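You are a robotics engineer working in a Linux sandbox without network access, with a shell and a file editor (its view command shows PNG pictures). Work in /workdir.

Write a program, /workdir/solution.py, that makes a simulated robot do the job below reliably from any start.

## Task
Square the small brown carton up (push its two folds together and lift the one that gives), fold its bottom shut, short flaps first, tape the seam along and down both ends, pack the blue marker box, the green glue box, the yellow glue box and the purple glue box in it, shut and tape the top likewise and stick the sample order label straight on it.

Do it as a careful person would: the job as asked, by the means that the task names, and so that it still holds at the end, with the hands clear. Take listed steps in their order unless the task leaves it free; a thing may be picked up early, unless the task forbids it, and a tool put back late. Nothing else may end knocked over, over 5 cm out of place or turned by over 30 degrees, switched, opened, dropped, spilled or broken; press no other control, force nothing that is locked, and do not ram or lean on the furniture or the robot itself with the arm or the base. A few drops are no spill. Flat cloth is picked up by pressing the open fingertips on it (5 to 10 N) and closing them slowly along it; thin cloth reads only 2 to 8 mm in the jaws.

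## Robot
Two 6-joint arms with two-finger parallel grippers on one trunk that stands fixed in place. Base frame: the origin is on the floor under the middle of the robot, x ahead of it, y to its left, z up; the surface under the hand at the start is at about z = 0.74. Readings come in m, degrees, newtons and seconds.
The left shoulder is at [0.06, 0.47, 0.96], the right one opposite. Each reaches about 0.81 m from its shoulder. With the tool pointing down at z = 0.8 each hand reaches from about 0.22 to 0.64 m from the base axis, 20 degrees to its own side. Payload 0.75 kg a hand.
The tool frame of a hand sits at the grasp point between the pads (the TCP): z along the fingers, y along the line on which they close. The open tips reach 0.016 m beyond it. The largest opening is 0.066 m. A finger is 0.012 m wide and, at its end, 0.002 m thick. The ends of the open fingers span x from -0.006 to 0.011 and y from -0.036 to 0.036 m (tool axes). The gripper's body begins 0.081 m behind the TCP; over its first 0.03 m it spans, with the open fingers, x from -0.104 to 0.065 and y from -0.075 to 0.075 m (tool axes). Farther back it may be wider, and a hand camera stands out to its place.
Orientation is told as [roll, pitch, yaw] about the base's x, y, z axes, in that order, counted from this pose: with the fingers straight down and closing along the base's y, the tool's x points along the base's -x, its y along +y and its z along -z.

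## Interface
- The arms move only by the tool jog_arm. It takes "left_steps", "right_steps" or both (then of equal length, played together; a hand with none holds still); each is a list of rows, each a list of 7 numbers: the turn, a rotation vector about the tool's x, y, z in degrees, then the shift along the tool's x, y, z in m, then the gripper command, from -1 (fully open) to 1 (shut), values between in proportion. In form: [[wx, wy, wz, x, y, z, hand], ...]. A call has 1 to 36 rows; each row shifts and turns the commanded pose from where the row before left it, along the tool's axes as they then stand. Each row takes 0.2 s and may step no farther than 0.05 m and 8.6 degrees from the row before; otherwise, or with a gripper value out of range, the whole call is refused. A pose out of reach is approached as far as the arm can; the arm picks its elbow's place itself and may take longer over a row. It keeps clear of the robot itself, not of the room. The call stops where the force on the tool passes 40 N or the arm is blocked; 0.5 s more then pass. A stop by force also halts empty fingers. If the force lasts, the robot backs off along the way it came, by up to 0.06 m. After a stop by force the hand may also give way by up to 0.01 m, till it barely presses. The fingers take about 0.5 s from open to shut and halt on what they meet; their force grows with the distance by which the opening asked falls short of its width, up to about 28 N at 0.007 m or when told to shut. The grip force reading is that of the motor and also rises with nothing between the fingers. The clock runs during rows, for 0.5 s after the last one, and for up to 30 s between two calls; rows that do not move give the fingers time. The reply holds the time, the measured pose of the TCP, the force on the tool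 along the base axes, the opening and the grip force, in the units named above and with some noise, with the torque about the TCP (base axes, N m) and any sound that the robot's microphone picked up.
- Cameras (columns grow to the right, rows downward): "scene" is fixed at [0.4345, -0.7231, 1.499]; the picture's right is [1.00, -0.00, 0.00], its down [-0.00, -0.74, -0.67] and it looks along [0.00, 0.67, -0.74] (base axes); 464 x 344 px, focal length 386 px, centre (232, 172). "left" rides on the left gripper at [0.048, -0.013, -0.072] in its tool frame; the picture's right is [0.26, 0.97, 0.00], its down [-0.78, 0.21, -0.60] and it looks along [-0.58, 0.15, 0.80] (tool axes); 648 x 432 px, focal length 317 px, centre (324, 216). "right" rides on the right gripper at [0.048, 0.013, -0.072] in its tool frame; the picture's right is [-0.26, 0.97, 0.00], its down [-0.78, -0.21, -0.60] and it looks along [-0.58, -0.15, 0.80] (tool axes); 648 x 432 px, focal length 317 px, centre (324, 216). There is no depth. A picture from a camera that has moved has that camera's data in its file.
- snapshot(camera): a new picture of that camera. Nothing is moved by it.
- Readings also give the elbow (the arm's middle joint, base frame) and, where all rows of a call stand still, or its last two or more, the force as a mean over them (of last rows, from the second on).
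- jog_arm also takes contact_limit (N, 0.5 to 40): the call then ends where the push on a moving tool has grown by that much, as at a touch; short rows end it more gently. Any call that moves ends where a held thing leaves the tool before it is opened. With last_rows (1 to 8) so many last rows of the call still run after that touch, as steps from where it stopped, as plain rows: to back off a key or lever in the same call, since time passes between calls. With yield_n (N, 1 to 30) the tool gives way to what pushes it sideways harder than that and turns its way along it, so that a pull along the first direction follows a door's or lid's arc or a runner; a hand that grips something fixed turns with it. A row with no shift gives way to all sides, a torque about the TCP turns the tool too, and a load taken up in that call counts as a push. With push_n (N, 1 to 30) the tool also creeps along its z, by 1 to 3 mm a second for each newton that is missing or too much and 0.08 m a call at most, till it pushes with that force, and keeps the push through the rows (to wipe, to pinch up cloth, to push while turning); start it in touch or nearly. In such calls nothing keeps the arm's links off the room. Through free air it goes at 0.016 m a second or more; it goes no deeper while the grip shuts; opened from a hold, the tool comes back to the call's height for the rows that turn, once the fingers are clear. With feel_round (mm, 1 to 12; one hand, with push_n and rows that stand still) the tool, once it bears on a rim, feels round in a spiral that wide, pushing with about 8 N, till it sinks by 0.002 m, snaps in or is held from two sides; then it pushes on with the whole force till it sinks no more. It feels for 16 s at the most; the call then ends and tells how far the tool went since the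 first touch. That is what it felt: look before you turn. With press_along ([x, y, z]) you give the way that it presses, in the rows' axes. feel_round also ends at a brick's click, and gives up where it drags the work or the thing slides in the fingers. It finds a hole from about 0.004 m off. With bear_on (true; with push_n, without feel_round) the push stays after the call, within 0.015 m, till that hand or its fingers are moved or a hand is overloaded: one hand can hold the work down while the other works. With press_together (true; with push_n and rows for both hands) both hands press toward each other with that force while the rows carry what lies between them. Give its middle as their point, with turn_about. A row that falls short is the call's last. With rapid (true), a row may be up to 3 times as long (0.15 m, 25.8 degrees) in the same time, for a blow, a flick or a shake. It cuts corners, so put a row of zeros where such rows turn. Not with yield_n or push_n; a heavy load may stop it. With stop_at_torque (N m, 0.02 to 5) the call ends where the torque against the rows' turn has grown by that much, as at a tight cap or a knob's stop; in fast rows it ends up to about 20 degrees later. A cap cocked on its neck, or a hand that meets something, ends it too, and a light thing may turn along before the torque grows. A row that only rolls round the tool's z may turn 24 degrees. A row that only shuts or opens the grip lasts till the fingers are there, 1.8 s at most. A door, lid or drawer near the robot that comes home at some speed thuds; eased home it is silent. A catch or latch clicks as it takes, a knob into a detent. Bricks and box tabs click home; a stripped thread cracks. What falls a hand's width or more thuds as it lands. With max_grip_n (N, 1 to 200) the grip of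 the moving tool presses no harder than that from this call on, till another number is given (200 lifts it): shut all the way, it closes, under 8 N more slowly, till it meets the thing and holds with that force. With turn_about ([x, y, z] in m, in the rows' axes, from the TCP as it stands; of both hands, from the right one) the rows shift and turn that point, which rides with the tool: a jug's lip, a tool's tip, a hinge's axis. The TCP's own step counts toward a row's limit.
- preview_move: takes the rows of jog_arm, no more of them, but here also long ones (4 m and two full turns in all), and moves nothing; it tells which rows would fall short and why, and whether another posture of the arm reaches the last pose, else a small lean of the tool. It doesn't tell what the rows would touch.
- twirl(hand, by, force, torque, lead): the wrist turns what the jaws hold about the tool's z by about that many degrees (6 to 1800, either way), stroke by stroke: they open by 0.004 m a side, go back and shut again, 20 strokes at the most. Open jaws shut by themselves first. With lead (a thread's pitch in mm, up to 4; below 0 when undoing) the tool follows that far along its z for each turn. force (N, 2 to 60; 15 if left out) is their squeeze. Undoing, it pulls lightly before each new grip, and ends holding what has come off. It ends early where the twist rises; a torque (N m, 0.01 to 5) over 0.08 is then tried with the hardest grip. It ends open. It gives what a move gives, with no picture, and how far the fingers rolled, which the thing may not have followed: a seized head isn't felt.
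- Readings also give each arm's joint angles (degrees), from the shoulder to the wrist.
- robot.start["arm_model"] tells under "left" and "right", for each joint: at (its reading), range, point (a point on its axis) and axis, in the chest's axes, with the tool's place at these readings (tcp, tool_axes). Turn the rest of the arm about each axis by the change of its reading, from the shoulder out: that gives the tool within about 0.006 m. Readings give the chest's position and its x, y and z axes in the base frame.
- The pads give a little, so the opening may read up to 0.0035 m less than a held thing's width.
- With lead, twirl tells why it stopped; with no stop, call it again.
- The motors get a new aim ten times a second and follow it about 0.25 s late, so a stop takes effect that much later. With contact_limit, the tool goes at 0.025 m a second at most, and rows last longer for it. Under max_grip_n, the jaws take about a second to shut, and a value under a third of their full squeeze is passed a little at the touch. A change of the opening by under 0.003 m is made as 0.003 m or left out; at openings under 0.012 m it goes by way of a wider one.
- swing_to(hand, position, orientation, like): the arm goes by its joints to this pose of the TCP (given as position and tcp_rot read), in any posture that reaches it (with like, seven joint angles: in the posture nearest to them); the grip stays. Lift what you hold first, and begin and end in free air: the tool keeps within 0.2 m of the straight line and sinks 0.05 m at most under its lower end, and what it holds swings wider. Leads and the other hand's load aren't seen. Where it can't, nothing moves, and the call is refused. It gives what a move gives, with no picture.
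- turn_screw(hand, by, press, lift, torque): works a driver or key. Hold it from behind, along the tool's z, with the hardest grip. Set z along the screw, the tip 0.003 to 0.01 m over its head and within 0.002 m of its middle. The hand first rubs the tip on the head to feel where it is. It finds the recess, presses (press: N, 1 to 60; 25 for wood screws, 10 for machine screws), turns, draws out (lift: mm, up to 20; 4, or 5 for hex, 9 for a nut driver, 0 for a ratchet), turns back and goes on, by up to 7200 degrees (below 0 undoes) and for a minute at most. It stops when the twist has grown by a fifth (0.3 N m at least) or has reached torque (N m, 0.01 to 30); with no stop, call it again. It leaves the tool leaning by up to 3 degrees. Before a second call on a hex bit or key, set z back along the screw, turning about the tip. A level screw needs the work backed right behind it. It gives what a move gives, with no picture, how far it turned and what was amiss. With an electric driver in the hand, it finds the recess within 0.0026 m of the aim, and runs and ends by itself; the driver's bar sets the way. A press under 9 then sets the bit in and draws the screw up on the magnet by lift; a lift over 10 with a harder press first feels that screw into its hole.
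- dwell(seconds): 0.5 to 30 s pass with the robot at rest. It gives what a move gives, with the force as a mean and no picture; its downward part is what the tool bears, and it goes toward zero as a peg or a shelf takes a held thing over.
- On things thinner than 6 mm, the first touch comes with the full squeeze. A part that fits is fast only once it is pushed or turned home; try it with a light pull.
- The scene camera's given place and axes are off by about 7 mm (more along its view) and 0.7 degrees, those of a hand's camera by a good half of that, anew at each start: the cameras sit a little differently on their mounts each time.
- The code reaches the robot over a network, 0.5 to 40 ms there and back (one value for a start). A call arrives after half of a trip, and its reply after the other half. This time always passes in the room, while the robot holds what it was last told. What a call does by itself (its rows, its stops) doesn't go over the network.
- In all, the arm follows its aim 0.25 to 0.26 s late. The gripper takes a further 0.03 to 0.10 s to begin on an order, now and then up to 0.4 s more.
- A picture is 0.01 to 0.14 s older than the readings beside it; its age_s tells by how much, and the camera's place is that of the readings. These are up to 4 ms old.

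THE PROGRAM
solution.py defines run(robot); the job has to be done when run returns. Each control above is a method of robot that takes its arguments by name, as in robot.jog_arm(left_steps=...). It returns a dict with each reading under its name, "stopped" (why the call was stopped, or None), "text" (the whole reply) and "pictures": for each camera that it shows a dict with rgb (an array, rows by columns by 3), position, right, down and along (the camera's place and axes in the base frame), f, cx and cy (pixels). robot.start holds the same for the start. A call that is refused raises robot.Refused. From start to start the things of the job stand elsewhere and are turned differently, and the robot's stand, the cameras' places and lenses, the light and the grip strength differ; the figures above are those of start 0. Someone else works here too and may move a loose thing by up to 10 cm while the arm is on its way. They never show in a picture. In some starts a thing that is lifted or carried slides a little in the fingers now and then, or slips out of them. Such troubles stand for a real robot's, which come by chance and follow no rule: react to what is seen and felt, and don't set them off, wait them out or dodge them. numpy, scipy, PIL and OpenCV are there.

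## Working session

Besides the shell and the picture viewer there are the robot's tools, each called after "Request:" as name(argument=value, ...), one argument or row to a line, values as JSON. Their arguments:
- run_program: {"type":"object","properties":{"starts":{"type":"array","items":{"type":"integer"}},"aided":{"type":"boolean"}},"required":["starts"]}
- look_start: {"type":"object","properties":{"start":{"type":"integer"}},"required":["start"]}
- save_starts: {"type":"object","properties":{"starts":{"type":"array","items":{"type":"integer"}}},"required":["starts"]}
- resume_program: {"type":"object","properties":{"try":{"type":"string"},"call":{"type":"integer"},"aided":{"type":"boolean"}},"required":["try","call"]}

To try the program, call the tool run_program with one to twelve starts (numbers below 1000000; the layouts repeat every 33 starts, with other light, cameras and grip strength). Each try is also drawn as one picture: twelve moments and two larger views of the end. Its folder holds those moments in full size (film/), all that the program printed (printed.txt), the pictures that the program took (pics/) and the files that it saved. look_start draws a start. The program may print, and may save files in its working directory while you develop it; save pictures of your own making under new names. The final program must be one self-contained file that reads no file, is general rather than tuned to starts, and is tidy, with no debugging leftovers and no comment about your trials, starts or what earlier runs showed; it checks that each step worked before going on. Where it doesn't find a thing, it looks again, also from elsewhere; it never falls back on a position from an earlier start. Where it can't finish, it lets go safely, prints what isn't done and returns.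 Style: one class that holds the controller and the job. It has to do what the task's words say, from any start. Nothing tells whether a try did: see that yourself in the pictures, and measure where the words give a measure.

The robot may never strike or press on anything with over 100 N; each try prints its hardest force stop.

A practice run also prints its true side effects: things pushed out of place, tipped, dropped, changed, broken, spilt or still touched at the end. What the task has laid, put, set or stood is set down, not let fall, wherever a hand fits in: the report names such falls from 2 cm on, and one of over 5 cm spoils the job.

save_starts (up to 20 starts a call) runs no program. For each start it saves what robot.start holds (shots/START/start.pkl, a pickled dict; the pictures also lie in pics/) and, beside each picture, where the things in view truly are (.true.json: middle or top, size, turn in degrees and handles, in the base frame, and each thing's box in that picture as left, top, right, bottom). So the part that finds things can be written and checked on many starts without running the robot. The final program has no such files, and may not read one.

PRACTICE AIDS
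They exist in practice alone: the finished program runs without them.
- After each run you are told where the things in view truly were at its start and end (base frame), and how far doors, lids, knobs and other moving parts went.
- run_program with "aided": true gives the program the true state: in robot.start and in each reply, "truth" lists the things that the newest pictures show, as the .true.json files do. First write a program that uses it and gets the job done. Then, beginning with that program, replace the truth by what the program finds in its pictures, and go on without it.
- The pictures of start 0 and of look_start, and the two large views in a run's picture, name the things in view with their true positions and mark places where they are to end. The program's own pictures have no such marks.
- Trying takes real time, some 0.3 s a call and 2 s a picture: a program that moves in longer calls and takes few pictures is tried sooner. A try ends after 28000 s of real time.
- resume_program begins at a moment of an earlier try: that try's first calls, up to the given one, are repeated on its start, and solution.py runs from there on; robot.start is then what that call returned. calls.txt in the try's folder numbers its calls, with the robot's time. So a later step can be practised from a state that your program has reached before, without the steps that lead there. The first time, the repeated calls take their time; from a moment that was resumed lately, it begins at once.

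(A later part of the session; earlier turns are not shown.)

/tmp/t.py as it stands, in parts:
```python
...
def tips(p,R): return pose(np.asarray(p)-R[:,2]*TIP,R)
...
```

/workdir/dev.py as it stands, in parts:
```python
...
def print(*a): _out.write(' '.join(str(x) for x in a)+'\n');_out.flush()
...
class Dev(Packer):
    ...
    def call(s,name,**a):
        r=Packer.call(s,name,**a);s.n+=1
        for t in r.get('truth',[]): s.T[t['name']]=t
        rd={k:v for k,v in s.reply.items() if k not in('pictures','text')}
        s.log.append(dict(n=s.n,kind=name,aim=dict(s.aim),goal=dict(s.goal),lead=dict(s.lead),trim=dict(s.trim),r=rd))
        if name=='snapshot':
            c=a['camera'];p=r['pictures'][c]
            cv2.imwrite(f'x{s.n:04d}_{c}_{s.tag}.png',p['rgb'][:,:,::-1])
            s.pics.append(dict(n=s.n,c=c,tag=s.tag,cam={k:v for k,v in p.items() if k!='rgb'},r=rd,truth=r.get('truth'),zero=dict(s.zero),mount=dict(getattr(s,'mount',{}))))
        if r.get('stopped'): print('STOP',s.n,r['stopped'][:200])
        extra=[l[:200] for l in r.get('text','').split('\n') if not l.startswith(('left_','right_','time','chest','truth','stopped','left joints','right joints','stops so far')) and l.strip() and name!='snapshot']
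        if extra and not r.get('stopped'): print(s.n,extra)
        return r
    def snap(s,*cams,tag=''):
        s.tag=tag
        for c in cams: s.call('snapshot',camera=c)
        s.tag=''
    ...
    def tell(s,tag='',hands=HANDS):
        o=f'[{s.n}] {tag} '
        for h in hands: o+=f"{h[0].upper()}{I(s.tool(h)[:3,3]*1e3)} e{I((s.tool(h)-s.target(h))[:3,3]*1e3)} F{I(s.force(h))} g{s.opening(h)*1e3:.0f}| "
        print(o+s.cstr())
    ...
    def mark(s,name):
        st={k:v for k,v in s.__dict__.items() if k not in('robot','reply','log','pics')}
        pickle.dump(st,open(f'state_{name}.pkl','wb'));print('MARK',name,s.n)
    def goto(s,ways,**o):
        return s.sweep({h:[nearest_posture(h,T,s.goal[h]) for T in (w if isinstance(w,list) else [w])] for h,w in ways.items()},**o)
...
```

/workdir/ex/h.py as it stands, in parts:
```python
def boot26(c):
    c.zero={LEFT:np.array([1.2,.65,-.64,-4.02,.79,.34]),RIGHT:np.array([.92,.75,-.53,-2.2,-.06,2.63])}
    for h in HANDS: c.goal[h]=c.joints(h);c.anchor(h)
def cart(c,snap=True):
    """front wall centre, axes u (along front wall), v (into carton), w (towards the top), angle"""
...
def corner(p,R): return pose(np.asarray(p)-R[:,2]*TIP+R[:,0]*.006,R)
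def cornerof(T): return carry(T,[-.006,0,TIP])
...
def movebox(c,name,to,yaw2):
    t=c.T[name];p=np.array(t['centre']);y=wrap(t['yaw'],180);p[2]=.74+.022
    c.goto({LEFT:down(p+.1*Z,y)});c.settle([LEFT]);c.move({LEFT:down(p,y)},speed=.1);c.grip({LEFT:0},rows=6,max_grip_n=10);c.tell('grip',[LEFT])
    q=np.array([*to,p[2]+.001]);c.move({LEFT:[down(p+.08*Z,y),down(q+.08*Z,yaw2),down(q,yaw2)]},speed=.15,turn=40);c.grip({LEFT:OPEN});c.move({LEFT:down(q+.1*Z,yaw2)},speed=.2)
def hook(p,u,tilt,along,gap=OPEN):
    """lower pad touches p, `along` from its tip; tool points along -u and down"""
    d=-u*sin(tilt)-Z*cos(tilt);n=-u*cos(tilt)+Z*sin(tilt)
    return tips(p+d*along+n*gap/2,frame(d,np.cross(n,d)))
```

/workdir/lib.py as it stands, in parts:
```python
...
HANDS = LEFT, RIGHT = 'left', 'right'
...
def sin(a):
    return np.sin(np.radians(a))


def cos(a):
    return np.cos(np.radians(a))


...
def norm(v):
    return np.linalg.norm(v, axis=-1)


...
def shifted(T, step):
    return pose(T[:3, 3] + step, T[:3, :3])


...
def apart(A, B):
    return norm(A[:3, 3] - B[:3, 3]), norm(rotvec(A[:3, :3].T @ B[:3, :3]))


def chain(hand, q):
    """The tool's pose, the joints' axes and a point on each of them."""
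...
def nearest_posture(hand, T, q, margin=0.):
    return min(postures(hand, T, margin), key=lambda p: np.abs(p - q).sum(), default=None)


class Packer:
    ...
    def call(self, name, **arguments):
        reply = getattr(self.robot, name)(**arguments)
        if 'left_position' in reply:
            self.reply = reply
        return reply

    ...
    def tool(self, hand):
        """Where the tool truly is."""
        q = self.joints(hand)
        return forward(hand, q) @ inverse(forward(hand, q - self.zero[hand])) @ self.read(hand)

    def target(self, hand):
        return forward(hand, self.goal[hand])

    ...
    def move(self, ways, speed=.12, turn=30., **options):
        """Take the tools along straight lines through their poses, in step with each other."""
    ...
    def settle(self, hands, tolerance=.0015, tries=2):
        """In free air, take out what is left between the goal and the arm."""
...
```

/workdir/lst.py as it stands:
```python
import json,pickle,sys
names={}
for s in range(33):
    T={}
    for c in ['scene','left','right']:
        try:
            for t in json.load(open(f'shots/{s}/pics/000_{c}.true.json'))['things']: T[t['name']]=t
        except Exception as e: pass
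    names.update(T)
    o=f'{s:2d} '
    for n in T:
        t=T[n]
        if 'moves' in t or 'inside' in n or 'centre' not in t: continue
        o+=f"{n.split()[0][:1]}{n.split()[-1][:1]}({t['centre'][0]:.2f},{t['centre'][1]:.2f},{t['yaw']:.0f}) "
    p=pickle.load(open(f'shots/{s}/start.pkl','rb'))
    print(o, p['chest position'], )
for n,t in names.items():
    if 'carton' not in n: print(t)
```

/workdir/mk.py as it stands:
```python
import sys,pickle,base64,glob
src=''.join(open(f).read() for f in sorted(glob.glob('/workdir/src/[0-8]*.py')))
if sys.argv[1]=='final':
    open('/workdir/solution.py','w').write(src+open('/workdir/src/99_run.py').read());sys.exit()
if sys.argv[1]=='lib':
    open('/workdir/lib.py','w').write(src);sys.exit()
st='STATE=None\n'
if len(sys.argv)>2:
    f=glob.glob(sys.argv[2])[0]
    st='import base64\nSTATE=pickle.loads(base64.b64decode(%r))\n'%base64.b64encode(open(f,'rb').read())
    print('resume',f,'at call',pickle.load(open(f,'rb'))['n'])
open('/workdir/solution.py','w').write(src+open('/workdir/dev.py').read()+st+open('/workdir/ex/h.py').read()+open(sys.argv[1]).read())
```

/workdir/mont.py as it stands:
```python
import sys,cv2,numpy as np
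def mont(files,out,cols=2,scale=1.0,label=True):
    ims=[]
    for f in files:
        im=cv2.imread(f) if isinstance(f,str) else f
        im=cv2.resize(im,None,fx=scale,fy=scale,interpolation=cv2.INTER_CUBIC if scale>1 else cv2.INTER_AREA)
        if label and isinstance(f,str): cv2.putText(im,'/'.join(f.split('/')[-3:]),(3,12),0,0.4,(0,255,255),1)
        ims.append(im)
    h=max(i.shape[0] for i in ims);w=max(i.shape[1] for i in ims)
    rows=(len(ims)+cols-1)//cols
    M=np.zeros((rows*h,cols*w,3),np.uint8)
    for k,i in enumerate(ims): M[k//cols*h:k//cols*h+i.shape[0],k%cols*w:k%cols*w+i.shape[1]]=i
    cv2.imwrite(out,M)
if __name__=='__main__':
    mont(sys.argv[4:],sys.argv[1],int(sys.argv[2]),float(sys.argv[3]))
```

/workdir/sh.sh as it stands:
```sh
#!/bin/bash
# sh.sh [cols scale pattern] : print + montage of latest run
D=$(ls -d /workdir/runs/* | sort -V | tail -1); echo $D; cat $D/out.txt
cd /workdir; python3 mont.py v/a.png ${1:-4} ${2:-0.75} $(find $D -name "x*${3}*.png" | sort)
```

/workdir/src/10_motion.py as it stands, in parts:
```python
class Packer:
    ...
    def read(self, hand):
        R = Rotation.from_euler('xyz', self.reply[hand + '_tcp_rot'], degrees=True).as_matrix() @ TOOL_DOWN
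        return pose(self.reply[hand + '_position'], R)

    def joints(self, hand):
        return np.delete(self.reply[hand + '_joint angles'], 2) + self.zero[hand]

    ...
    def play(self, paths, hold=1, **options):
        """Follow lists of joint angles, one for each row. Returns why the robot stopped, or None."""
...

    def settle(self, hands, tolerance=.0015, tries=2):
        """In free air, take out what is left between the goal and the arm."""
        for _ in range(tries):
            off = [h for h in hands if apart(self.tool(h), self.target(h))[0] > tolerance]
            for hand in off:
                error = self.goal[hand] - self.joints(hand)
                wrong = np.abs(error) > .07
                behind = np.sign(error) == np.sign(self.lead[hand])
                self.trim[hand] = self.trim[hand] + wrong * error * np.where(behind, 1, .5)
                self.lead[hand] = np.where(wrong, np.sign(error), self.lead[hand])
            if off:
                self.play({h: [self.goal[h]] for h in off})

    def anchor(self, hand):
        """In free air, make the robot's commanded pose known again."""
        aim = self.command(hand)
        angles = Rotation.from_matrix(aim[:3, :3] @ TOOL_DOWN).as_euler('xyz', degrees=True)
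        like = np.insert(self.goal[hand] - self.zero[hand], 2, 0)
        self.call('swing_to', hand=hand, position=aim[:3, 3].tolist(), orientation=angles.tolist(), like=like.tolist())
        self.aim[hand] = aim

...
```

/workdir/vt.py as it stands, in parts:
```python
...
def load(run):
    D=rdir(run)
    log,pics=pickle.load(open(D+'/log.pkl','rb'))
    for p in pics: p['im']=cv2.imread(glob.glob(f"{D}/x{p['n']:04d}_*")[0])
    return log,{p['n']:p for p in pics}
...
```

```bash
cd /workdir && ./sh.sh 4 0.8 ''
```

```text
/workdir/runs/024_start26
[7] grip L(543,164,759) e(-1,-1,-3) F(-2,3,5) g52| B(478,-49,742) y-84 t0 LW2 
[16] down 0.009 L(464,93,759) e(1,-1,1) F(0,0,3) g66| R(511,-365,760) e(1,-1,0) F(-4,-1,2) g66| B(478,-49,742) y-84 t0 LW2 
[18] push L(466,80,757) e(1,2,-1) F(-4,6,2) g66| R(509,-347,758) e(1,-8,-1) F(6,-6,-1) g66| B(479,-49,742) y-84 t0 LW2 
[19] el 4 over 0.016 D 406 L(467,81,757) e(2,3,-1) F(-5,8,3) g66| R(508,-345,777) e(1,-11,-5) F(5,-6,-3) g66| B(479,-48,747) y-85 t3 LW2 
[20] el 9 over 0.022 D 406 L(467,82,757) e(2,4,-1) F(-6,9,4) g66| R(509,-341,813) e(4,-16,-2) F(0,-11,-2) g66| B(479,-47,758) y-85 t8 LW2 
[21] el 12 over 0.027 D 397 L(467,82,757) e(2,4,-1) F(-4,8,3) g66| R(508,-328,832) e(3,-12,-2) F(0,-5,-3) g66| B(480,-48,743) y-84 t1 LW26 
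[22] el 14 over 0.034 D 391 L(467,82,757) e(2,4,-1) F(-5,9,5) g66| R(508,-319,845) e(4,-13,-1) F(1,-7,0) g66| B(480,-48,742) y-84 t0 LW33 
[24] open L(466,90,757) e(2,3,0) F(0,2,3) g66| R(499,-251,907) e(1,-4,-1) F(2,-2,-2) g66| B(479,-46,745) y-84 t1 LW64 
[26] free L(466,90,757) e(2,3,0) F(0,1,5) g66| R(509,-362,890) e(0,-2,-2) F(0,1,-2) g66| B(479,-46,742) y-84 t0 LW13 
[30] hooked L(469,93,757) e(5,6,0) F(-1,5,6) g66| R(495,-156,937) e(5,-1,22) F(-8,-6,15) g66| B(482,-46,742) y-83 t0 LW85 
[32] left off L(447,255,834) e(0,-1,-3) F(5,-1,-3) g66| R(494,-155,937) e(4,0,23) F(-6,-5,16) g66| LW85 
MARK hooked 32
[34] at 120 L(447,255,834) e(-1,0,-3) F(4,-2,-3) g66| R(478,-45,899) e(-1,2,5) F(-6,-3,2) g66| LW130 
[36] free L(446,256,835) e(-1,0,-2) F(4,-2,-3) g66| R(502,-273,958) e(0,-1,-3) F(-1,0,-3) g66| 
[38] again L(446,256,835) e(-1,0,-2) F(3,-2,-3) g66| R(492,-154,915) e(0,-1,-1) F(-6,-3,-1) g66| LW74 
[40] at 140 L(446,256,836) e(-1,0,-1) F(2,-1,-2) g66| R(493,-3,912) e(15,0,57) F(-10,-16,25) g66| LW78 
[42] free L(446,256,837) e(-1,1,0) F(2,-1,-2) g66| R(506,-273,959) e(1,-1,-2) F(1,1,-3) g66| B(473,157,742) y-87 t0 LW53 
Traceback (most recent call last):
  File "solution.py", line 340, in run
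    try: job(c)
         ~~~^^^
  File "solution.py", line 405, in job
    c.move({RIGHT:[shifted(at(th,full),.03*Z+.01*u),shifted(at(th,full),.005*u),at(th,full+.002)]+[at(t,full+.004) for t in np.arange(th+5,90,8)]},speed=.08);c.snap('scene');c.tell('again')
    ~~~~~~^^^^^^^^^^^^^^^^^^^^^^^^^^^^^^^^^^^^^^^^^^^^^^^^^^^^^^^^^^^^^^^^^^^^^^^^^^^^^^^^^^^^^^^^^^^^^^^^^^^^^^^^^^^^^^^^^^^^^^^^^^^^^^^^^^^^^^^^^^^^^^^^^^^
  File "solution.py", line 248, in move
    raise Trouble(f'the {hand} arm cannot follow its way')
<run_path>.Trouble: the right arm cannot follow its way
```

```bash
cd /workdir
cat > top.py <<'E'
import sys,pickle,cv2,numpy as np,json
from mont import mont
def topview(p,z=.74,x0=.1,x1=1.1,y0=-.85,y1=.85,res=.004):
    xs=np.arange(x1,x0,-res);ys=np.arange(y1,y0,-res)
    P=np.stack(np.broadcast_arrays(xs[:,None],ys[None,:],z),-1)-np.array(p['position'])
    d=P@np.array(p['along']);U=p['cx']+p['f']*(P@np.array(p['right']))/d;V=p['cy']+p['f']*(P@np.array(p['down']))/d
    U[d<.01]=-1
    im=cv2.remap(np.ascontiguousarray(p['rgb'][:,:,::-1]),U.astype('f4'),V.astype('f4'),cv2.INTER_LINEAR)
    for x in np.arange(.2,1.1,.2): cv2.line(im,(0,int((x1-x)/res)),(im.shape[1],int((x1-x)/res)),(0,255,255),1) if 0 else [cv2.circle(im,(int((y1-y)/res),int((x1-x)/res)),1,(0,0,255),-1) for y in np.arange(-.8,.81,.2)]
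    return im
if __name__=='__main__':
    ims=[]
    for s in sys.argv[1:]:
        st=pickle.load(open(f'shots/{s}/start.pkl','rb'));im=topview(st['pictures']['scene']);cv2.putText(im,s,(3,14),0,.5,(0,255,255),1);ims.append(im)
    mont(ims,'v/a.png',4,1.)
E
python3 top.py 0 1 2 3 4 5 6 7 8 9 10 11 12 13 14 15 16 17 18 19; python3 lst.py | cut -c1-200 | head -40
```

```text
 0 sc(0.32,-0.04,-93) bb(0.56,0.23,36) gb(0.30,0.33,77) yb(0.40,0.19,-17) pb(0.44,0.33,-5) sl(0.51,-0.39,-82)  [0.0001, 0.0001, 0.9601]
 1 sc(0.38,-0.06,-62) bb(0.48,0.23,-179) gb(0.53,0.13,-4) yb(0.32,0.14,-146) pb(0.27,0.33,145) sl(0.52,-0.43,-94)  [0.0002, 0.0, 0.9601]
 2 sc(0.33,0.07,-77) bb(0.55,0.36,-89) gb(0.43,0.45,91) yb(0.38,0.30,-9) pb(0.31,0.49,174) sl(0.38,-0.29,-98) lf(0.41,-0.30,-98)  [0.0001, -0.0, 0.9599]
 3 sc(0.33,-0.04,-75) bb(0.47,0.41,49) gb(0.58,0.00,27) yb(0.27,0.21,-159) pb(0.28,0.36,-131) sl(0.48,-0.38,-81) lf(0.51,-0.38,-81)  [-0.0003, -0.0, 0.9599]
 4 bb(0.54,0.17,76) gb(0.38,0.21,136) yb(0.25,0.18,-118) pb(0.36,0.35,30) sl(0.41,-0.39,-80) lf(0.44,-0.39,-80)  [0.0001, -0.0001, 0.9599]
 5 bb(0.62,0.38,100) gb(0.55,0.03,-62) yb(0.32,0.30,-103) pb(0.27,0.46,16) sl(0.39,-0.28,-86) lf(0.41,-0.28,-86)  [0.0, 0.0, 0.9601]
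 6 sc(0.31,-0.01,-79) bb(0.54,0.17,-84) gb(0.48,0.43,70) yb(0.33,0.20,-54) pb(0.31,0.34,-74) sl(0.44,-0.35,-83) lf(0.47,-0.35,-83)  [-0.0001, -0.0001, 0.9601]
 7 sc(0.38,0.12,-90) bb(0.52,0.30,-13) gb(0.53,0.50,172) yb(0.35,0.32,148) pb(0.38,0.45,72) sl(0.47,-0.26,-90) lf(0.50,-0.26,-90)  [0.0, -0.0002, 0.9601]
 8 sc(0.48,0.07,-90) bb(0.57,0.28,-1) gb(0.54,0.40,-121) yb(0.34,0.27,132) pb(0.35,0.45,-113) sl(0.57,-0.31,-90)  [-0.0, 0.0001, 0.96]
 9 sc(0.38,0.07,-90) bb(0.52,0.25,-169) gb(0.56,0.35,-173) yb(0.23,0.34,-101) pb(0.38,0.40,3) sl(0.47,-0.31,-90)  [0.0001, -0.0, 0.9601]
10 sc(0.51,-0.01,-90) bb(0.58,0.21,-157) gb(0.38,0.30,-11) yb(0.36,0.18,53) pb(0.32,-0.04,-84) sl(0.48,-0.38,-103)  [0.0001, 0.0001, 0.9601]
11 sc(0.45,0.02,-76) bb(0.48,0.22,-152) gb(0.40,0.38,55) yb(0.31,0.23,153) pb(0.58,0.46,148) sl(0.52,-0.33,-96) lf(0.55,-0.34,-96)  [-0.0, 0.0, 0.9601]
12 sc(0.48,0.03,-90) bb(0.48,0.42,-148) gb(0.66,0.23,-87) yb(0.47,0.23,-110) pb(0.33,0.34,-61) sl(0.57,-0.36,-90)  [0.0001, -0.0001, 0.96]
13 sc(0.48,0.07,-90) bb(0.53,0.26,159) gb(0.65,0.40,89) yb(0.41,0.48,133) pb(0.54,0.45,-77) sl(0.57,-0.31,-90)  [-0.0001, 0.0, 0.9599]
14 sc(0.34,-0.06,-99) bb(0.54,0.09,76) gb(0.32,0.30,-16) yb(0.31,0.15,157) pb(0.53,0.34,-82) sl(0.50,-0.38,-84) lf(0.53,-0.38,-84) ll(0.73,-0.10,-93)  [0.0, -0.0, 0.96]
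15 sc(0.41,0.04,-75) bb(0.64,0.13,-18) gb(0.69,0.39,-167) yb(0.39,0.25,104) pb(0.49,0.46,-69) sl(0.63,-0.34,-66)  [-0.0001, 0.0003, 0.9599]
16 sc(0.39,0.01,-86) bb(0.51,0.25,-163) gb(0.46,0.40,104) yb(0.35,0.19,1) pb(0.25,0.35,68) sl(0.45,-0.39,-77)  [-0.0, -0.0001, 0.9601]
17 sc(0.48,0.03,-90) bb(0.67,0.21,-71) gb(0.52,0.35,107) yb(0.65,0.37,76) pb(0.39,0.36,-45) sl(0.57,-0.36,-90)  [0.0001, 0.0001, 0.9598]
18 sc(0.46,-0.09,-108) bb(0.49,0.14,-14) gb(0.50,0.26,5) yb(0.33,0.15,-118) pb(0.33,0.30,59) sl(0.59,-0.38,-125)  [-0.0, -0.0001, 0.96]
19 sc(0.50,0.06,-90) bb(0.60,0.36,-74) gb(0.49,0.50,82) yb(0.52,0.24,3) pb(0.46,0.32,-174) sl(0.69,-0.28,-75)  [-0.0, -0.0001, 0.9601]
20 sc(0.38,0.11,-89) bb(0.53,0.31,-22) gb(0.51,0.43,-23) yb(0.48,0.54,-37) pb(0.29,0.34,33) sl(0.36,-0.25,-93) lf(0.39,-0.25,-93)  [-0.0001, 0.0002, 0.9599]
21 sc(0.38,-0.03,-90) bb(0.55,0.14,-157) gb(0.47,0.36,169) yb(0.29,0.21,124) pb(0.28,0.33,168) sl(0.47,-0.41,-90) lf(0.50,-0.41,-90)  [0.0001, -0.0, 0.96]
22 sc(0.38,0.12,-90) bb(0.54,0.32,88) gb(0.47,0.52,-72) yb(0.44,0.33,143) pb(0.24,0.46,119) sl(0.47,-0.26,-90) lf(0.50,-0.26,-90)  [0.0001, -0.0, 0.9599]
23 sc(0.47,-0.03,-102) bb(0.49,0.22,139) gb(0.49,0.46,14) yb(0.32,0.19,-123) pb(0.35,0.38,86) sl(0.62,-0.34,-103)  [0.0, 0.0, 0.96]
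24 sc(0.36,-0.01,-78) bb(0.41,0.41,31) gb(0.60,0.20,-88) yb(0.34,0.20,-96) pb(0.24,0.26,-118) sl(0.51,-0.34,-79)  [0.0001, 0.0001, 0.96]
25 sc(0.33,-0.02,-84) bb(0.56,0.13,-2) gb(0.57,0.33,-139) yb(0.42,0.23,-90) pb(0.37,0.36,-50) sl(0.54,-0.38,-114)  [-0.0001, -0.0001, 0.96]
26 sc(0.48,-0.05,-84) bb(0.68,0.21,-24) gb(0.72,0.33,36) yb(0.54,0.17,-94) pb(0.56,0.35,-4) sl(0.64,-0.39,-79)  [-0.0, 0.0, 0.9601]
27 bb(0.43,0.39,-24) gb(0.55,0.19,57) yb(0.44,0.17,111) pb(0.27,0.22,-177) sl(0.49,-0.40,-92)  [0.0001, 0.0, 0.96]
28 sc(0.35,0.03,-85) bb(0.60,0.27,49) gb(0.58,0.12,-91) yb(0.41,0.27,19) pb(0.48,0.43,-122) sl(0.37,-0.33,-104) lf(0.40,-0.34,-104)  [-0.0001, -0.0001, 0.9599]
29 sc(0.33,0.06,-96) bb(0.45,0.27,-3) gb(0.48,0.41,-78) yb(0.25,0.27,-106) pb(0.36,0.40,13) sl(0.51,-0.29,-80) ll(0.69,0.07,-89)  [0.0001, -0.0, 0.9599]
30 sc(0.43,0.03,-90) bb(0.51,0.43,-160) gb(0.30,0.27,68) yb(0.44,0.22,126) pb(0.32,0.39,-31) sl(0.53,-0.36,-90) lf(0.55,-0.36,-90)  [-0.0001, -0.0001, 0.96]
31 sc(0.38,0.03,-90) bb(0.55,0.20,-178) gb(0.54,0.28,7) yb(0.31,0.23,0) pb(0.42,0.35,-109) sl(0.47,-0.36,-90)  [-0.0, 0.0, 0.96]
32 sc(0.47,0.05,-123) bb(0.56,0.26,176) gb(0.54,0.35,33) yb(0.32,0.27,-43) pb(0.41,0.47,44) sl(0.56,-0.29,-91) lf(0.59,-0.29,-91)  [-0.0001, 0.0001, 0.9601]
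{'name': 'blue marker box', 'centre': [0.56, 0.259, 0.76], 'size': [0.14, 0.04, 0.04], 'yaw': 176.0, 'tilt': 0, 'foot_top_z': [0.74, 0.78], 'box': [585, 229, 626, 254]}
{'name': 'green glue box', 'centre': [0.536, 0.349, 0.761], 'size': [0.102, 0.042, 0.042], 'yaw': 33.0, 'tilt': 0, 'foot_top_z': [0.74, 0.782]}
{'name': 'yellow glue box', 'centre': [0.324, 0.27, 0.754], 'size': [0.11, 0.053, 0.028], 'yaw': -43.0, 'tilt': 0, 'foot_top_z': [0.74, 0.768], 'box': [609, 0, 648, 29]}
{'name': 'purple glue box', 'centre': [0.405, 0.47, 0.754], 'size': [0.11, 0.053, 0.028], 'yaw': 44.0, 'tilt': 0, 'foot_top_z': [0.74, 0.768]}
{'name': 'sample order label', 'centre': [0.561, -0.294, 0.815], 'size': [0.076, 0.114, 0.0], 'yaw': -91.0, 'tilt': 0, 'foot_top_z': [0.814, 0.816], 'box': [127, 273, 213, 338]}
{'name': 'label feeder', 'centre': [0.587, -0.295, 0.777], 'size': [0.12, 0.118, 0.075], 'yaw': -91.0, 'tilt': 0, 'foot_top_z': [0.74, 0.815], 'box': [118, 252, 246, 351]}
{'name': 'leaflet', 'centre': [0.691, 0.072, 0.873], 'size': [0.42, 0.193, 0.265], 'yaw': -89.0, 'tilt': 0, 'foot_top_z': [0.74, 1.005], 'box': [280, 269, 579, 432]}
```

View /workdir/v/a.png

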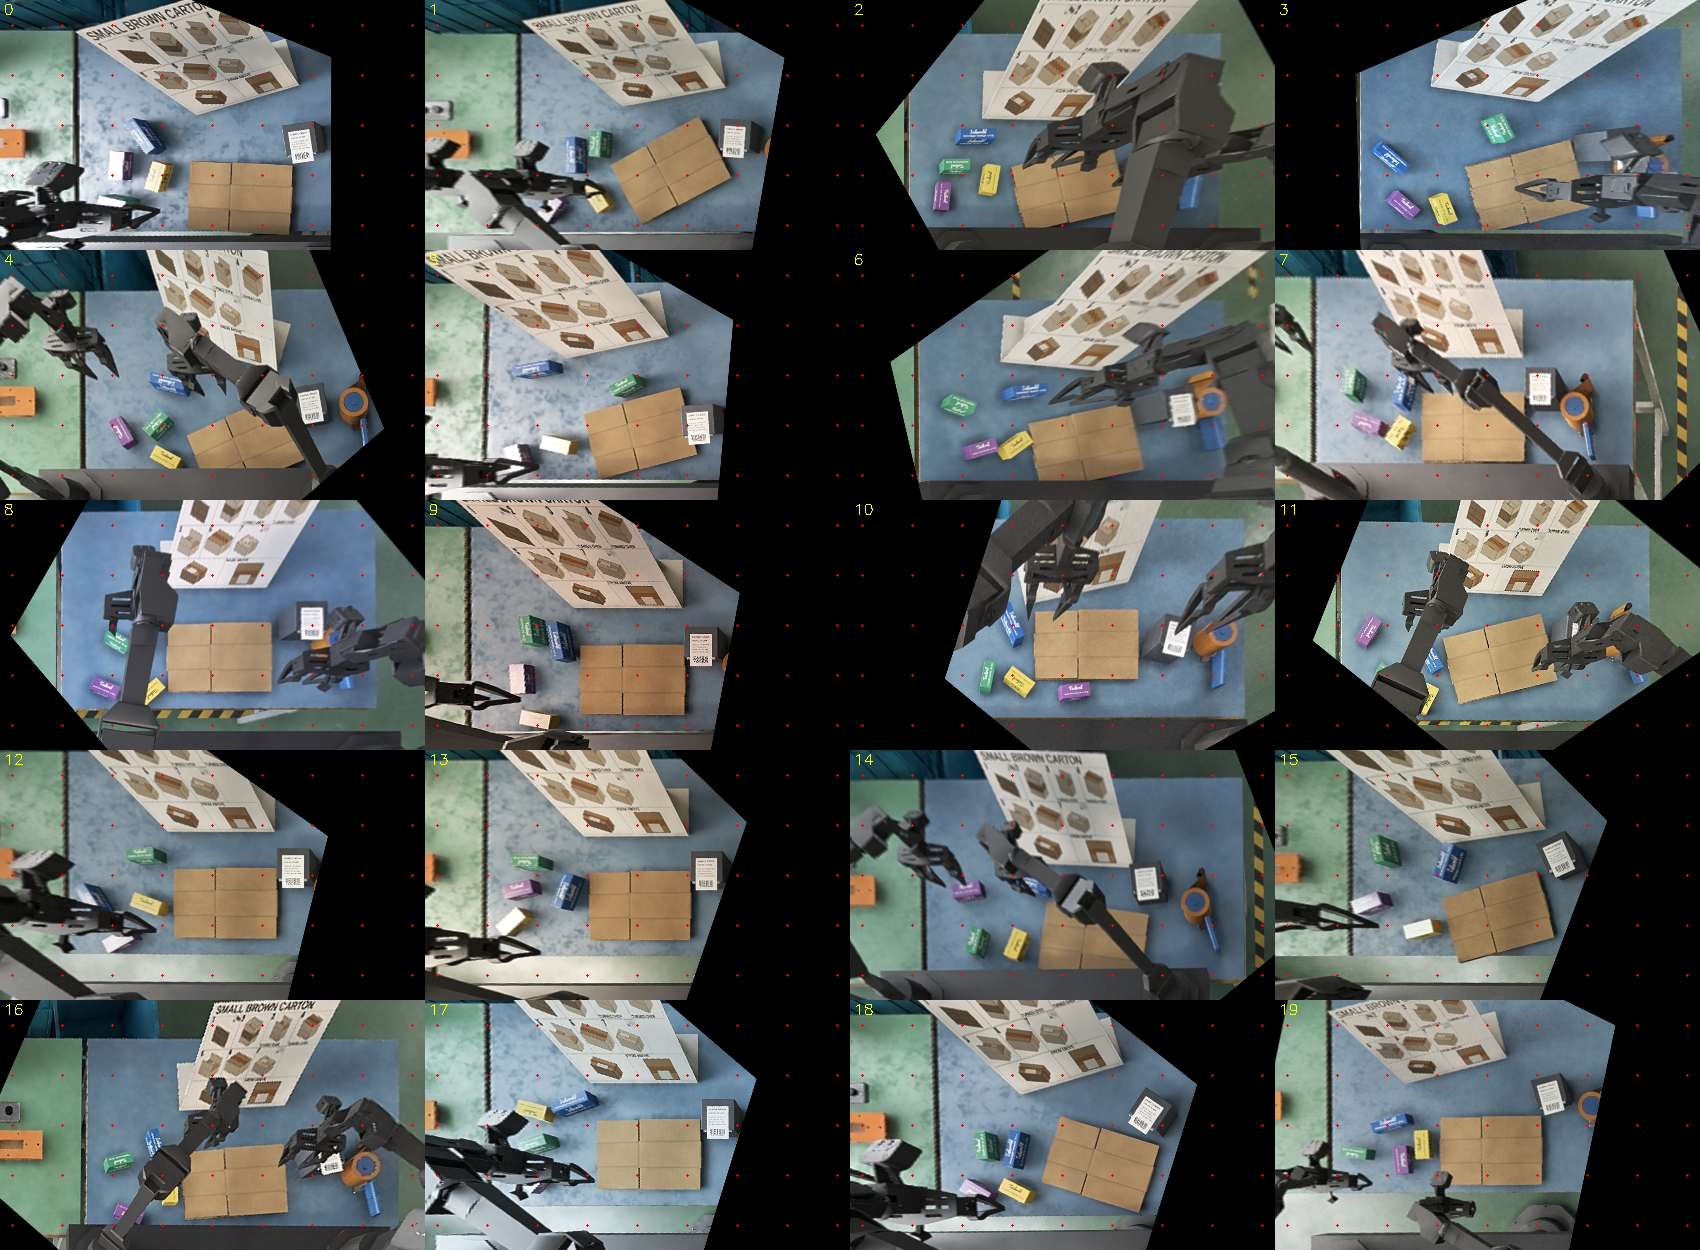

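```bash
cd /workdir && python3 mont.py v/a.png 3 1.0 runs/024_start26/x0028* runs/024_start26/x0029* runs/024_start26/x0030* runs/024_start26/x0033* 2>&1 | tail -1; ls runs/024_start26/x*; python3 mont.py v/a.png 3 1.0 $(ls runs/024_start26/x*| sed -n '5,8p')
```

```text
runs/024_start26/x0003_scene_.png
runs/024_start26/x0011_scene_.png
runs/024_start26/x0024_scene_.png
runs/024_start26/x0026_scene_.png
runs/024_start26/x0029_scene_.png
runs/024_start26/x0030_right_.png
runs/024_start26/x0032_scene_.png
runs/024_start26/x0034_scene_.png
runs/024_start26/x0036_scene_.png
runs/024_start26/x0038_scene_.png
runs/024_start26/x0040_scene_.png
runs/024_start26/x0042_scene_.png
```

View /workdir/v/a.png

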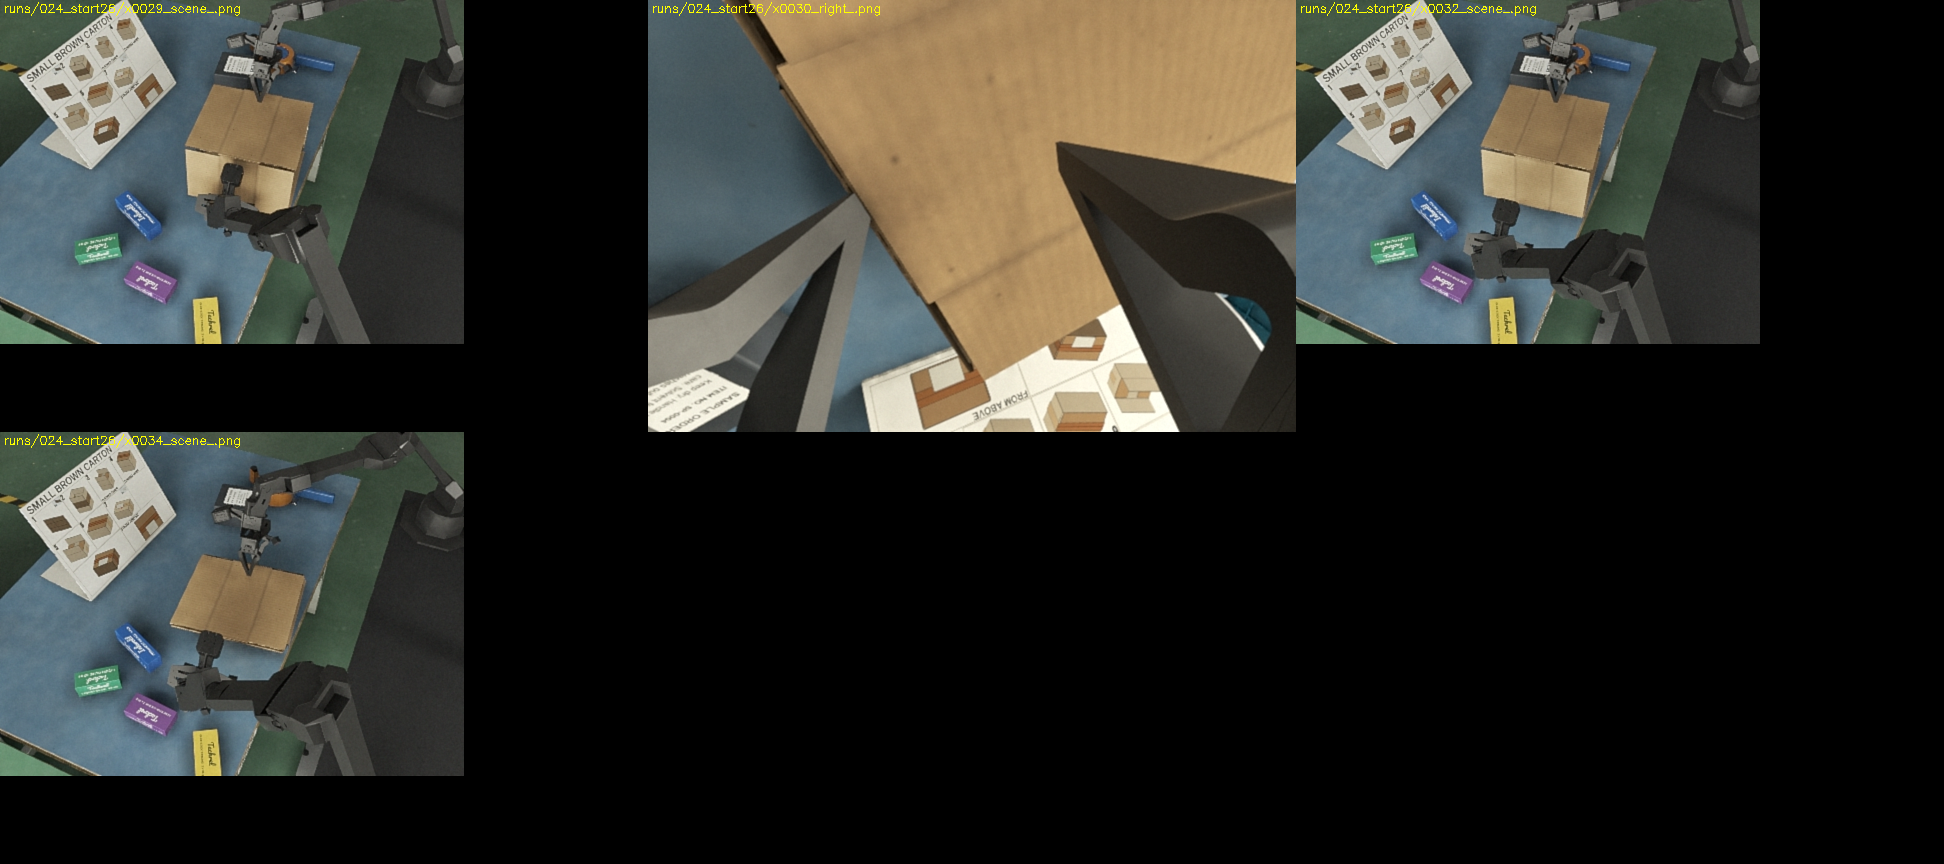

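```bash
cd /workdir && cat > ex/a12.py <<'E'
def job(c):
    boot26(c);c.snap('scene');movebox(c,'yellow glue box',(.40,.44),-60)
    o,u,v,w,th=cart(c);o[2]=.74
    zr=.009;TR=18
    RL=tool(u,17);RR=tool(-u,TR)
    def flat(dl,d,z,zl=.004): return {LEFT:corner(o-(.121+dl)*u+zl*Z,RL),RIGHT:corner(o+(.291+d)*u+z*Z,RR)}
    c.goto(flat(.012,.012,.08,.08));c.move(flat(.012,.012,zr+.008,.012),speed=.08);c.settle(HANDS);c.move(flat(.012,.012,zr),speed=.03);c.tell(f'down {zr}')
    c.move(flat(-.004,.0,zr),speed=.03);c.move(flat(-.004,-.012,zr),speed=.03);c.tell('push')
    F=o-.121*u+.0035*Z
    def D(): return norm(cornerof(c.tool(LEFT))-cornerof(c.tool(RIGHT)))
    for el,over,t in ((4,.016,22),(9,.022,30),(12,.027,35),(14,.034,35),(16,.042,35)):
        RR=tool(-u,t)
        c.move({RIGHT:corner(F+(.412-over)*(u*cos(el)+Z*sin(el)),RR)},speed=.04);c.tell(f'el {el} over {over} D {D()*1e3:.0f}')
        if D()<.395: break
    H=o+.12*u+.0035*Z
    def arc(th,press,t=30): return corner(H+(.168-press)*(u*cos(th)+Z*sin(th)),tool(-u,t))
    c.move({RIGHT:[arc(t,.008) for t in(45,55,65,75,82)],LEFT:[corner(o-.121*u+(.001+.012*sin(tl))*Z,tool(u,tl)) for tl in(25,35,42,45,45)]},speed=.05);c.snap('scene',RIGHT);c.tell('open')
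    c.move({LEFT:[shifted(c.target(LEFT),-.12*u+.08*Z),shifted(c.target(LEFT),-.16*u+.2*Z)]},speed=.15);c.snap('scene');c.tell('left off');c.mark('hooked')
    def top(th,z): return tips(H+.17*(u*cos(th)+Z*sin(th))+(.0035+z)*Z-.15*u,tool(u,10))
    c.move({RIGHT:[arc(t,.007,25) for t in(90,100,110,118)],LEFT:top(118,.08)},speed=.1);c.snap('scene');c.tell('over')
    c.move({LEFT:top(118,.0)},speed=.08);c.tell('touch')
    c.move({LEFT:top(130,-.002)},speed=.05);c.snap('scene');c.tell('130')
    c.move({RIGHT:shifted(c.target(RIGHT),.2*u+.08*Z),LEFT:[top(t,0) for t in(140,150,160,170,177)]},speed=.08);c.snap('scene');c.tell('flat');c.mark('flat')
    c.move({LEFT:[top(t,0) for t in(170,160,150,140,130,120,110,100,90,80)]+[top(80,.06)]},speed=.08);c.snap('scene');c.tell('free')
    c.call('dwell',seconds=10);c.snap('scene');c.tell('later');c.mark('square')
E
python3 mk.py ex/a12.py
```

```text
(no output)
```

Request:
run_program(
  starts=[26],
  aided=true,
)

```text
start 26: the program ran to its end; ended at 54 s after 31 calls; force stops 0; side effects: none; picture: runs/025_start26/film.png
truly, at the start (base frame, m): small brown carton middle [0.478, -0.049, 0.742], turned -84.0 degrees; blue marker box middle [0.68, 0.209, 0.76], turned -24.0 degrees; small brown carton inside top [0.433, -0.054, 0.828], turned -84.0 degrees; green glue box middle [0.718, 0.331, 0.761], turned 36.0 degrees; yellow glue box middle [0.544, 0.165, 0.754], turned -94.0 degrees; purple glue box middle [0.562, 0.355, 0.754], turned -4.0 degrees; sample order label middle [0.636, -0.388, 0.815], turned -79.0 degrees; small brown carton left bottom flap middle [0.385, -0.024, 0.749], turned to 0.0 degrees (shut 90.0, open 0.0); small brown carton front bottom flap middle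 [0.385, -0.059, 0.742], turned to 0.0 degrees (shut 90.0, open 0.0); small brown carton back bottom flap middle [0.402, -0.228, 0.752], turned to 0.0 degrees (shut 90.0, open 0.0); small brown carton left wall middle [0.474, -0.015, 0.749], turned to 2.0 degrees (shut 90.0, open 0.0); small brown carton back wall middle [0.496, -0.218, 0.752], turned to 178.0 degrees (shut 90.0, open 0.0); small brown carton left top flap middle [0.564, -0.005, 0.749], turned to 0.0 degrees (shut 90.0, open 0.0); small brown carton front top flap middle [0.571, -0.04, 0.742], turned to 0.0 degrees (shut 90.0, open 0.0); small brown carton back top flap middle [0.589, -0.209, 0.752], turned to 0.0 degrees (shut 90.0, open 0.0)
truly, at the end (base frame, m): blue marker box middle [0.68, 0.209, 0.76], turned -24.0 degrees; small brown carton inside top [0.432, -0.056, 0.828], turned -84.0 degrees; green glue box middle [0.718, 0.331, 0.761], turned 36.0 degrees; yellow glue box middle [0.399, 0.436, 0.754], turned 119.0 degrees; purple glue box middle [0.562, 0.355, 0.754], turned -4.0 degrees; sample order label middle [0.636, -0.388, 0.815], turned -79.0 degrees; small brown carton left wall middle [0.473, -0.017, 0.749], turned to 2.0 degrees (shut 90.0, open 0.0); small brown carton left top flap middle [0.562, -0.007, 0.749], turned to 0.0 degrees (shut 90.0, open 0.0); small brown carton left bottom flap middle [0.384, -0.026, 0.749], turned to 0.0 degrees (shut 90.0, open 0.0); small brown carton front top flap middle [0.57, -0.042, 0.742], turned to 0.0 degrees (shut 90.0, open 0.0); small brown carton front bottom flap middle [0.383, -0.062, 0.742], turned to 0.0 degrees (shut 90.0, open 0.0); small brown carton back wall middle [0.495, -0.221, 0.752], turned to 178.0 degrees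 (shut 90.0, open 0.0); small brown carton back bottom flap middle [0.402, -0.231, 0.752], turned to 0.0 degrees (shut 90.0, open 0.0); small brown carton back top flap middle [0.588, -0.21, 0.752], turned to 0.0 degrees (shut 90.0, open 0.0); label feeder middle [0.661, -0.383, 0.777], turned -79.0 degrees; blue tape gun middle [0.534, -0.532, 0.769], turned 2.0 degrees
truly, parts that move: small brown carton left bottom flap turns from 90 (shut) to 0 (open) degrees: 0 at the start, 0 to 0 on the way, 0 at the end; small brown carton front bottom flap turns from 90 (shut) to 0 (open) degrees: 0 at the start, 0 to 0 on the way, 0 at the end; small brown carton back bottom flap turns from 90 (shut) to 0 (open) degrees: 0 at the start, 0 to 0 on the way, 0 at the end; small brown carton left wall turns from 90 (shut) to 0 (open) degrees: 2 at the start, 2 to 2 on the way, 2 at the end; small brown carton back wall turns from 90 (shut) to 0 (open) degrees: 178 at the start, 178 to 178 on the way, 178 at the end; small brown carton left top flap turns from 90 (shut) to 0 (open) degrees: 0 at the start, 0 to 0 on the way, 0 at the end; small brown carton front top flap turns from 90 (shut) to 0 (open) degrees: 0 at the start, 0 to 0 on the way, 0 at the end; small brown carton back top flap turns from 90 (shut) to 0 (open) degrees: 0 at the start, 0 to 0 on the way, 0 at the end
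```

```bash
cd /workdir && ./sh.sh 4 0.8 ''
```

```text
/workdir/runs/025_start26
[7] grip L(544,167,759) e(0,2,-3) F(-5,3,4) g52| B(478,-49,742) y-84 t0 LW2 
[16] down 0.009 L(465,95,758) e(1,1,1) F(-5,2,2) g66| R(513,-361,766) e(4,0,3) F(-3,-1,2) g66| B(478,-49,742) y-84 t0 LW2 
[18] push L(467,80,757) e(1,2,-1) F(-6,7,2) g66| R(511,-344,763) e(4,-7,1) F(-3,-6,3) g66| B(477,-49,742) y-84 t0 LW2 
[19] el 4 over 0.016 D 393 L(466,79,757) e(1,1,0) F(-5,4,2) g66| R(507,-333,782) e(0,0,-2) F(5,0,-3) g66| B(477,-50,742) y-84 t0 LW2 
[22] open L(465,87,757) e(0,1,0) F(1,0,1) g66| R(494,-204,912) e(0,0,-1) F(-5,-3,1) g66| B(477,-52,742) y-84 t0 LW2 
[24] left off L(449,246,955) e(0,0,-2) F(0,-1,-4) g66| R(495,-203,912) e(1,0,0) F(-4,-2,0) g66| LW2 
MARK hooked 24
[26] over L(466,63,994) e(-1,0,1) F(-7,7,-4) g66| R(483,-106,898) e(-1,0,0) F(-5,-5,0) g66| B(477,-52,742) y-84 t0 LW2 
[27] touch L(465,62,910) e(-1,-1,-3) F(1,0,2) g66| R(483,-105,898) e(0,0,0) F(-5,-3,1) g66| B(477,-52,742) y-84 t0 LW2 
[29] 130 L(462,93,885) e(-1,0,-6) F(7,-6,0) g66| R(483,-105,898) e(0,0,0) F(-4,-3,0) g66| B(477,-52,742) y-84 t0 LW2 
[31] flat L(457,153,772) e(0,0,0) F(0,-1,3) g66| R(504,-305,975) e(1,0,-2) F(0,0,-2) g66| B(477,-52,742) y-84 t0 LW2 
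MARK flat 31
Traceback (most recent call last):
  File "solution.py", line 340, in run
    try: job(c)
         ~~~^^^
  File "solution.py", line 402, in job
    c.move({LEFT:[top(t,0) for t in(170,160,150,140,130,120,110,100,90,80)]+[top(80,.06)]},speed=.08);c.snap('scene');c.tell('free')
    ~~~~~~^^^^^^^^^^^^^^^^^^^^^^^^^^^^^^^^^^^^^^^^^^^^^^^^^^^^^^^^^^^^^^^^^^^^^^^^^^^^^^^^^^^^^^^^^^^
  File "solution.py", line 248, in move
    raise Trouble(f'the {hand} arm cannot follow its way')
<run_path>.Trouble: the left arm cannot follow its way
```

```bash
cd /workdir && cat > an5.py <<'E'
import pickle,glob,sys
from lib import *
np.set_printoptions(precision=2,suppress=True,linewidth=200)
rows={h:[] for h in HANDS}
for f in sorted(glob.glob('runs/02[0-9]_start26/log.pkl'))+sorted(glob.glob('runs/019*/log.pkl'))+sorted(glob.glob('runs/018*/log.pkl')):
    log,_=pickle.load(open(f,'rb'));prev=None
    for e in log:
        if e['kind']!='jog_arm': continue
        for h in HANDS:
            q=np.delete(e['r'][h+'_joint angles'],2)
            if prev is not None and np.abs(e['goal'][h]-prev['goal'][h]).max()>1e-6:
                qa=nearest_posture(h,e['aim'][h],q)
                if qa is None: continue
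                T,axes,org=chain(h,e['goal'][h]);own=np.sum(axes*np.cross(org[3]+.08*T[:3,2]-org,-9.81*Z),1)
                q0=np.delete(prev['r'][h+'_joint angles'],2)
                rows[h].append((q-qa,e['lead'][h],own,q-q0,np.array(e['r'][h+'_ft_force']),T[2,3],q))
        prev=e
for h in HANDS:
    R=[r for r in rows[h] if r[5]>.80 or h==RIGHT and r[5]>.79]
    d,l,g,m=(np.array([r[k] for r in R]) for k in range(4))
    print(h,len(R))
    for j in range(6):
        ok=(np.abs(l[:,j])>.99)&(np.abs(m[:,j])>.3)
        A=np.c_[l[ok,j],g[ok,j],l[ok,j]*np.abs(g[ok,j]),np.ones(ok.sum())];y=d[ok,j];w=np.ones(len(y))
        for it in range(20):
            x=np.linalg.lstsq(A*w[:,None],y*w,rcond=1e-3)[0];r=y-A@x;w=1/np.sqrt(np.abs(r)+.03)
        print(j,ok.sum(),x,'medabs %.3f p80 %.3f'%(np.median(np.abs(r)),np.percentile(np.abs(r),80)),'g range',g[ok,j].min().round(2),g[ok,j].max().round(2))
E
python3 an5.py
```

```text
left 25
0 19 [-0.15  0.    0.    0.07] medabs 0.055 p80 0.135 g range 0.0 0.0
1 24 [ 0.93  0.06 -0.44  1.28] medabs 0.062 p80 0.196 g range 3.35 5.49
2 22 [-0.61  0.16  0.09 -0.05] medabs 0.122 p80 0.326 g range 2.09 3.03
3 20 [ 0.05  0.54 -0.78 -0.15] medabs 0.052 p80 0.163 g range -0.46 0.0
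4 25 [-0.31  0.8   0.32 -0.07] medabs 0.119 p80 0.229 g range -0.38 0.14
5 22 [-0.11  0.   -0.    0.06] medabs 0.107 p80 0.213 g range -0.0 0.0
right 89
0 65 [-0.44  0.    0.   -0.24] medabs 0.464 p80 0.884 g range 0.0 0.0
1 84 [-0.76 -0.02 -0.07  1.4 ] medabs 0.141 p80 0.282 g range 4.08 5.92
2 65 [-0.05  0.23 -0.14 -0.3 ] medabs 0.126 p80 0.207 g range 1.84 3.1
3 76 [ 0.15 -0.41 -0.46 -0.48] medabs 0.209 p80 0.556 g range -0.43 -0.18
4 80 [-0.22  0.19 -0.13 -0.06] medabs 0.122 p80 0.241 g range -0.4 0.15
5 88 [-0.12  0.   -0.   -0.01] medabs 0.134 p80 0.303 g range -0.0 0.0
```

```bash
cd /workdir && python3 - <<'E'
s=open('src/10_motion.py').read()
a=s.index('    def settle');b=s.index('    def anchor')
s=s[:a]+'''    def settle(self, hands, tolerance=.0015, tries=3):
        """In free air, take out what is left between the goal and the arm."""
        for _ in range(tries):
            off = [h for h in hands if apart(self.tool(h), self.target(h))[0] > tolerance]
            if not off:
                return
            for hand in off:
                q = nearest_posture(hand, self.tool(hand), self.goal[hand])
                error = self.goal[hand] - (self.joints(hand) if q is None or abs(q[4]) < 15 else q)
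                wrong = np.abs(error) > tolerance * np.array([45, 45, 60, 100, 100, 200])
                behind = np.sign(error) == np.sign(self.lead[hand])
                self.trim[hand] = self.trim[hand] + wrong * error * np.where(behind, 1, .5)
                self.lead[hand] = np.where(wrong, np.sign(error), self.lead[hand])
            self.play({h: [self.goal[h]] for h in off})

'''+s[b:]
open('src/10_motion.py','w').write(s)
s=open('ex/a12.py').read()
s=s.replace("zr=.009;TR=18","zr=.0065;TR=18").replace("c.move(flat(.012,.012,zr),speed=.03);c.tell(f'down {zr}')","c.move(flat(.012,.012,zr),speed=.03);c.move(flat(.004,.004,zr),speed=.03);c.tell('near');c.settle(HANDS,.0007);c.tell(f'down {zr}')").replace("c.settle(HANDS);c.move(flat(.012,.012,zr)","c.move(flat(.012,.012,zr)")
s=s.replace("c.move({LEFT:[top(t,0) for t in(170,160,150,140,130,120,110,100,90,80)]+[top(80,.06)]}","c.move({LEFT:[top(t,0) for t in(170,160,150,140,130,120,110,100)]+[top(100,.06)]}").replace("-.15*u,tool(u,10))","-.18*u,tool(u,15))")
s=s.replace("    H=o+.12*u+.0035*Z\n","    if cart(c)[4]<10: return\n    H=o+.12*u+.0035*Z\n")
open('ex/a12.py','w').write(s)
E
python3 mk.py ex/a12.py
```

```text
(no output)
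```

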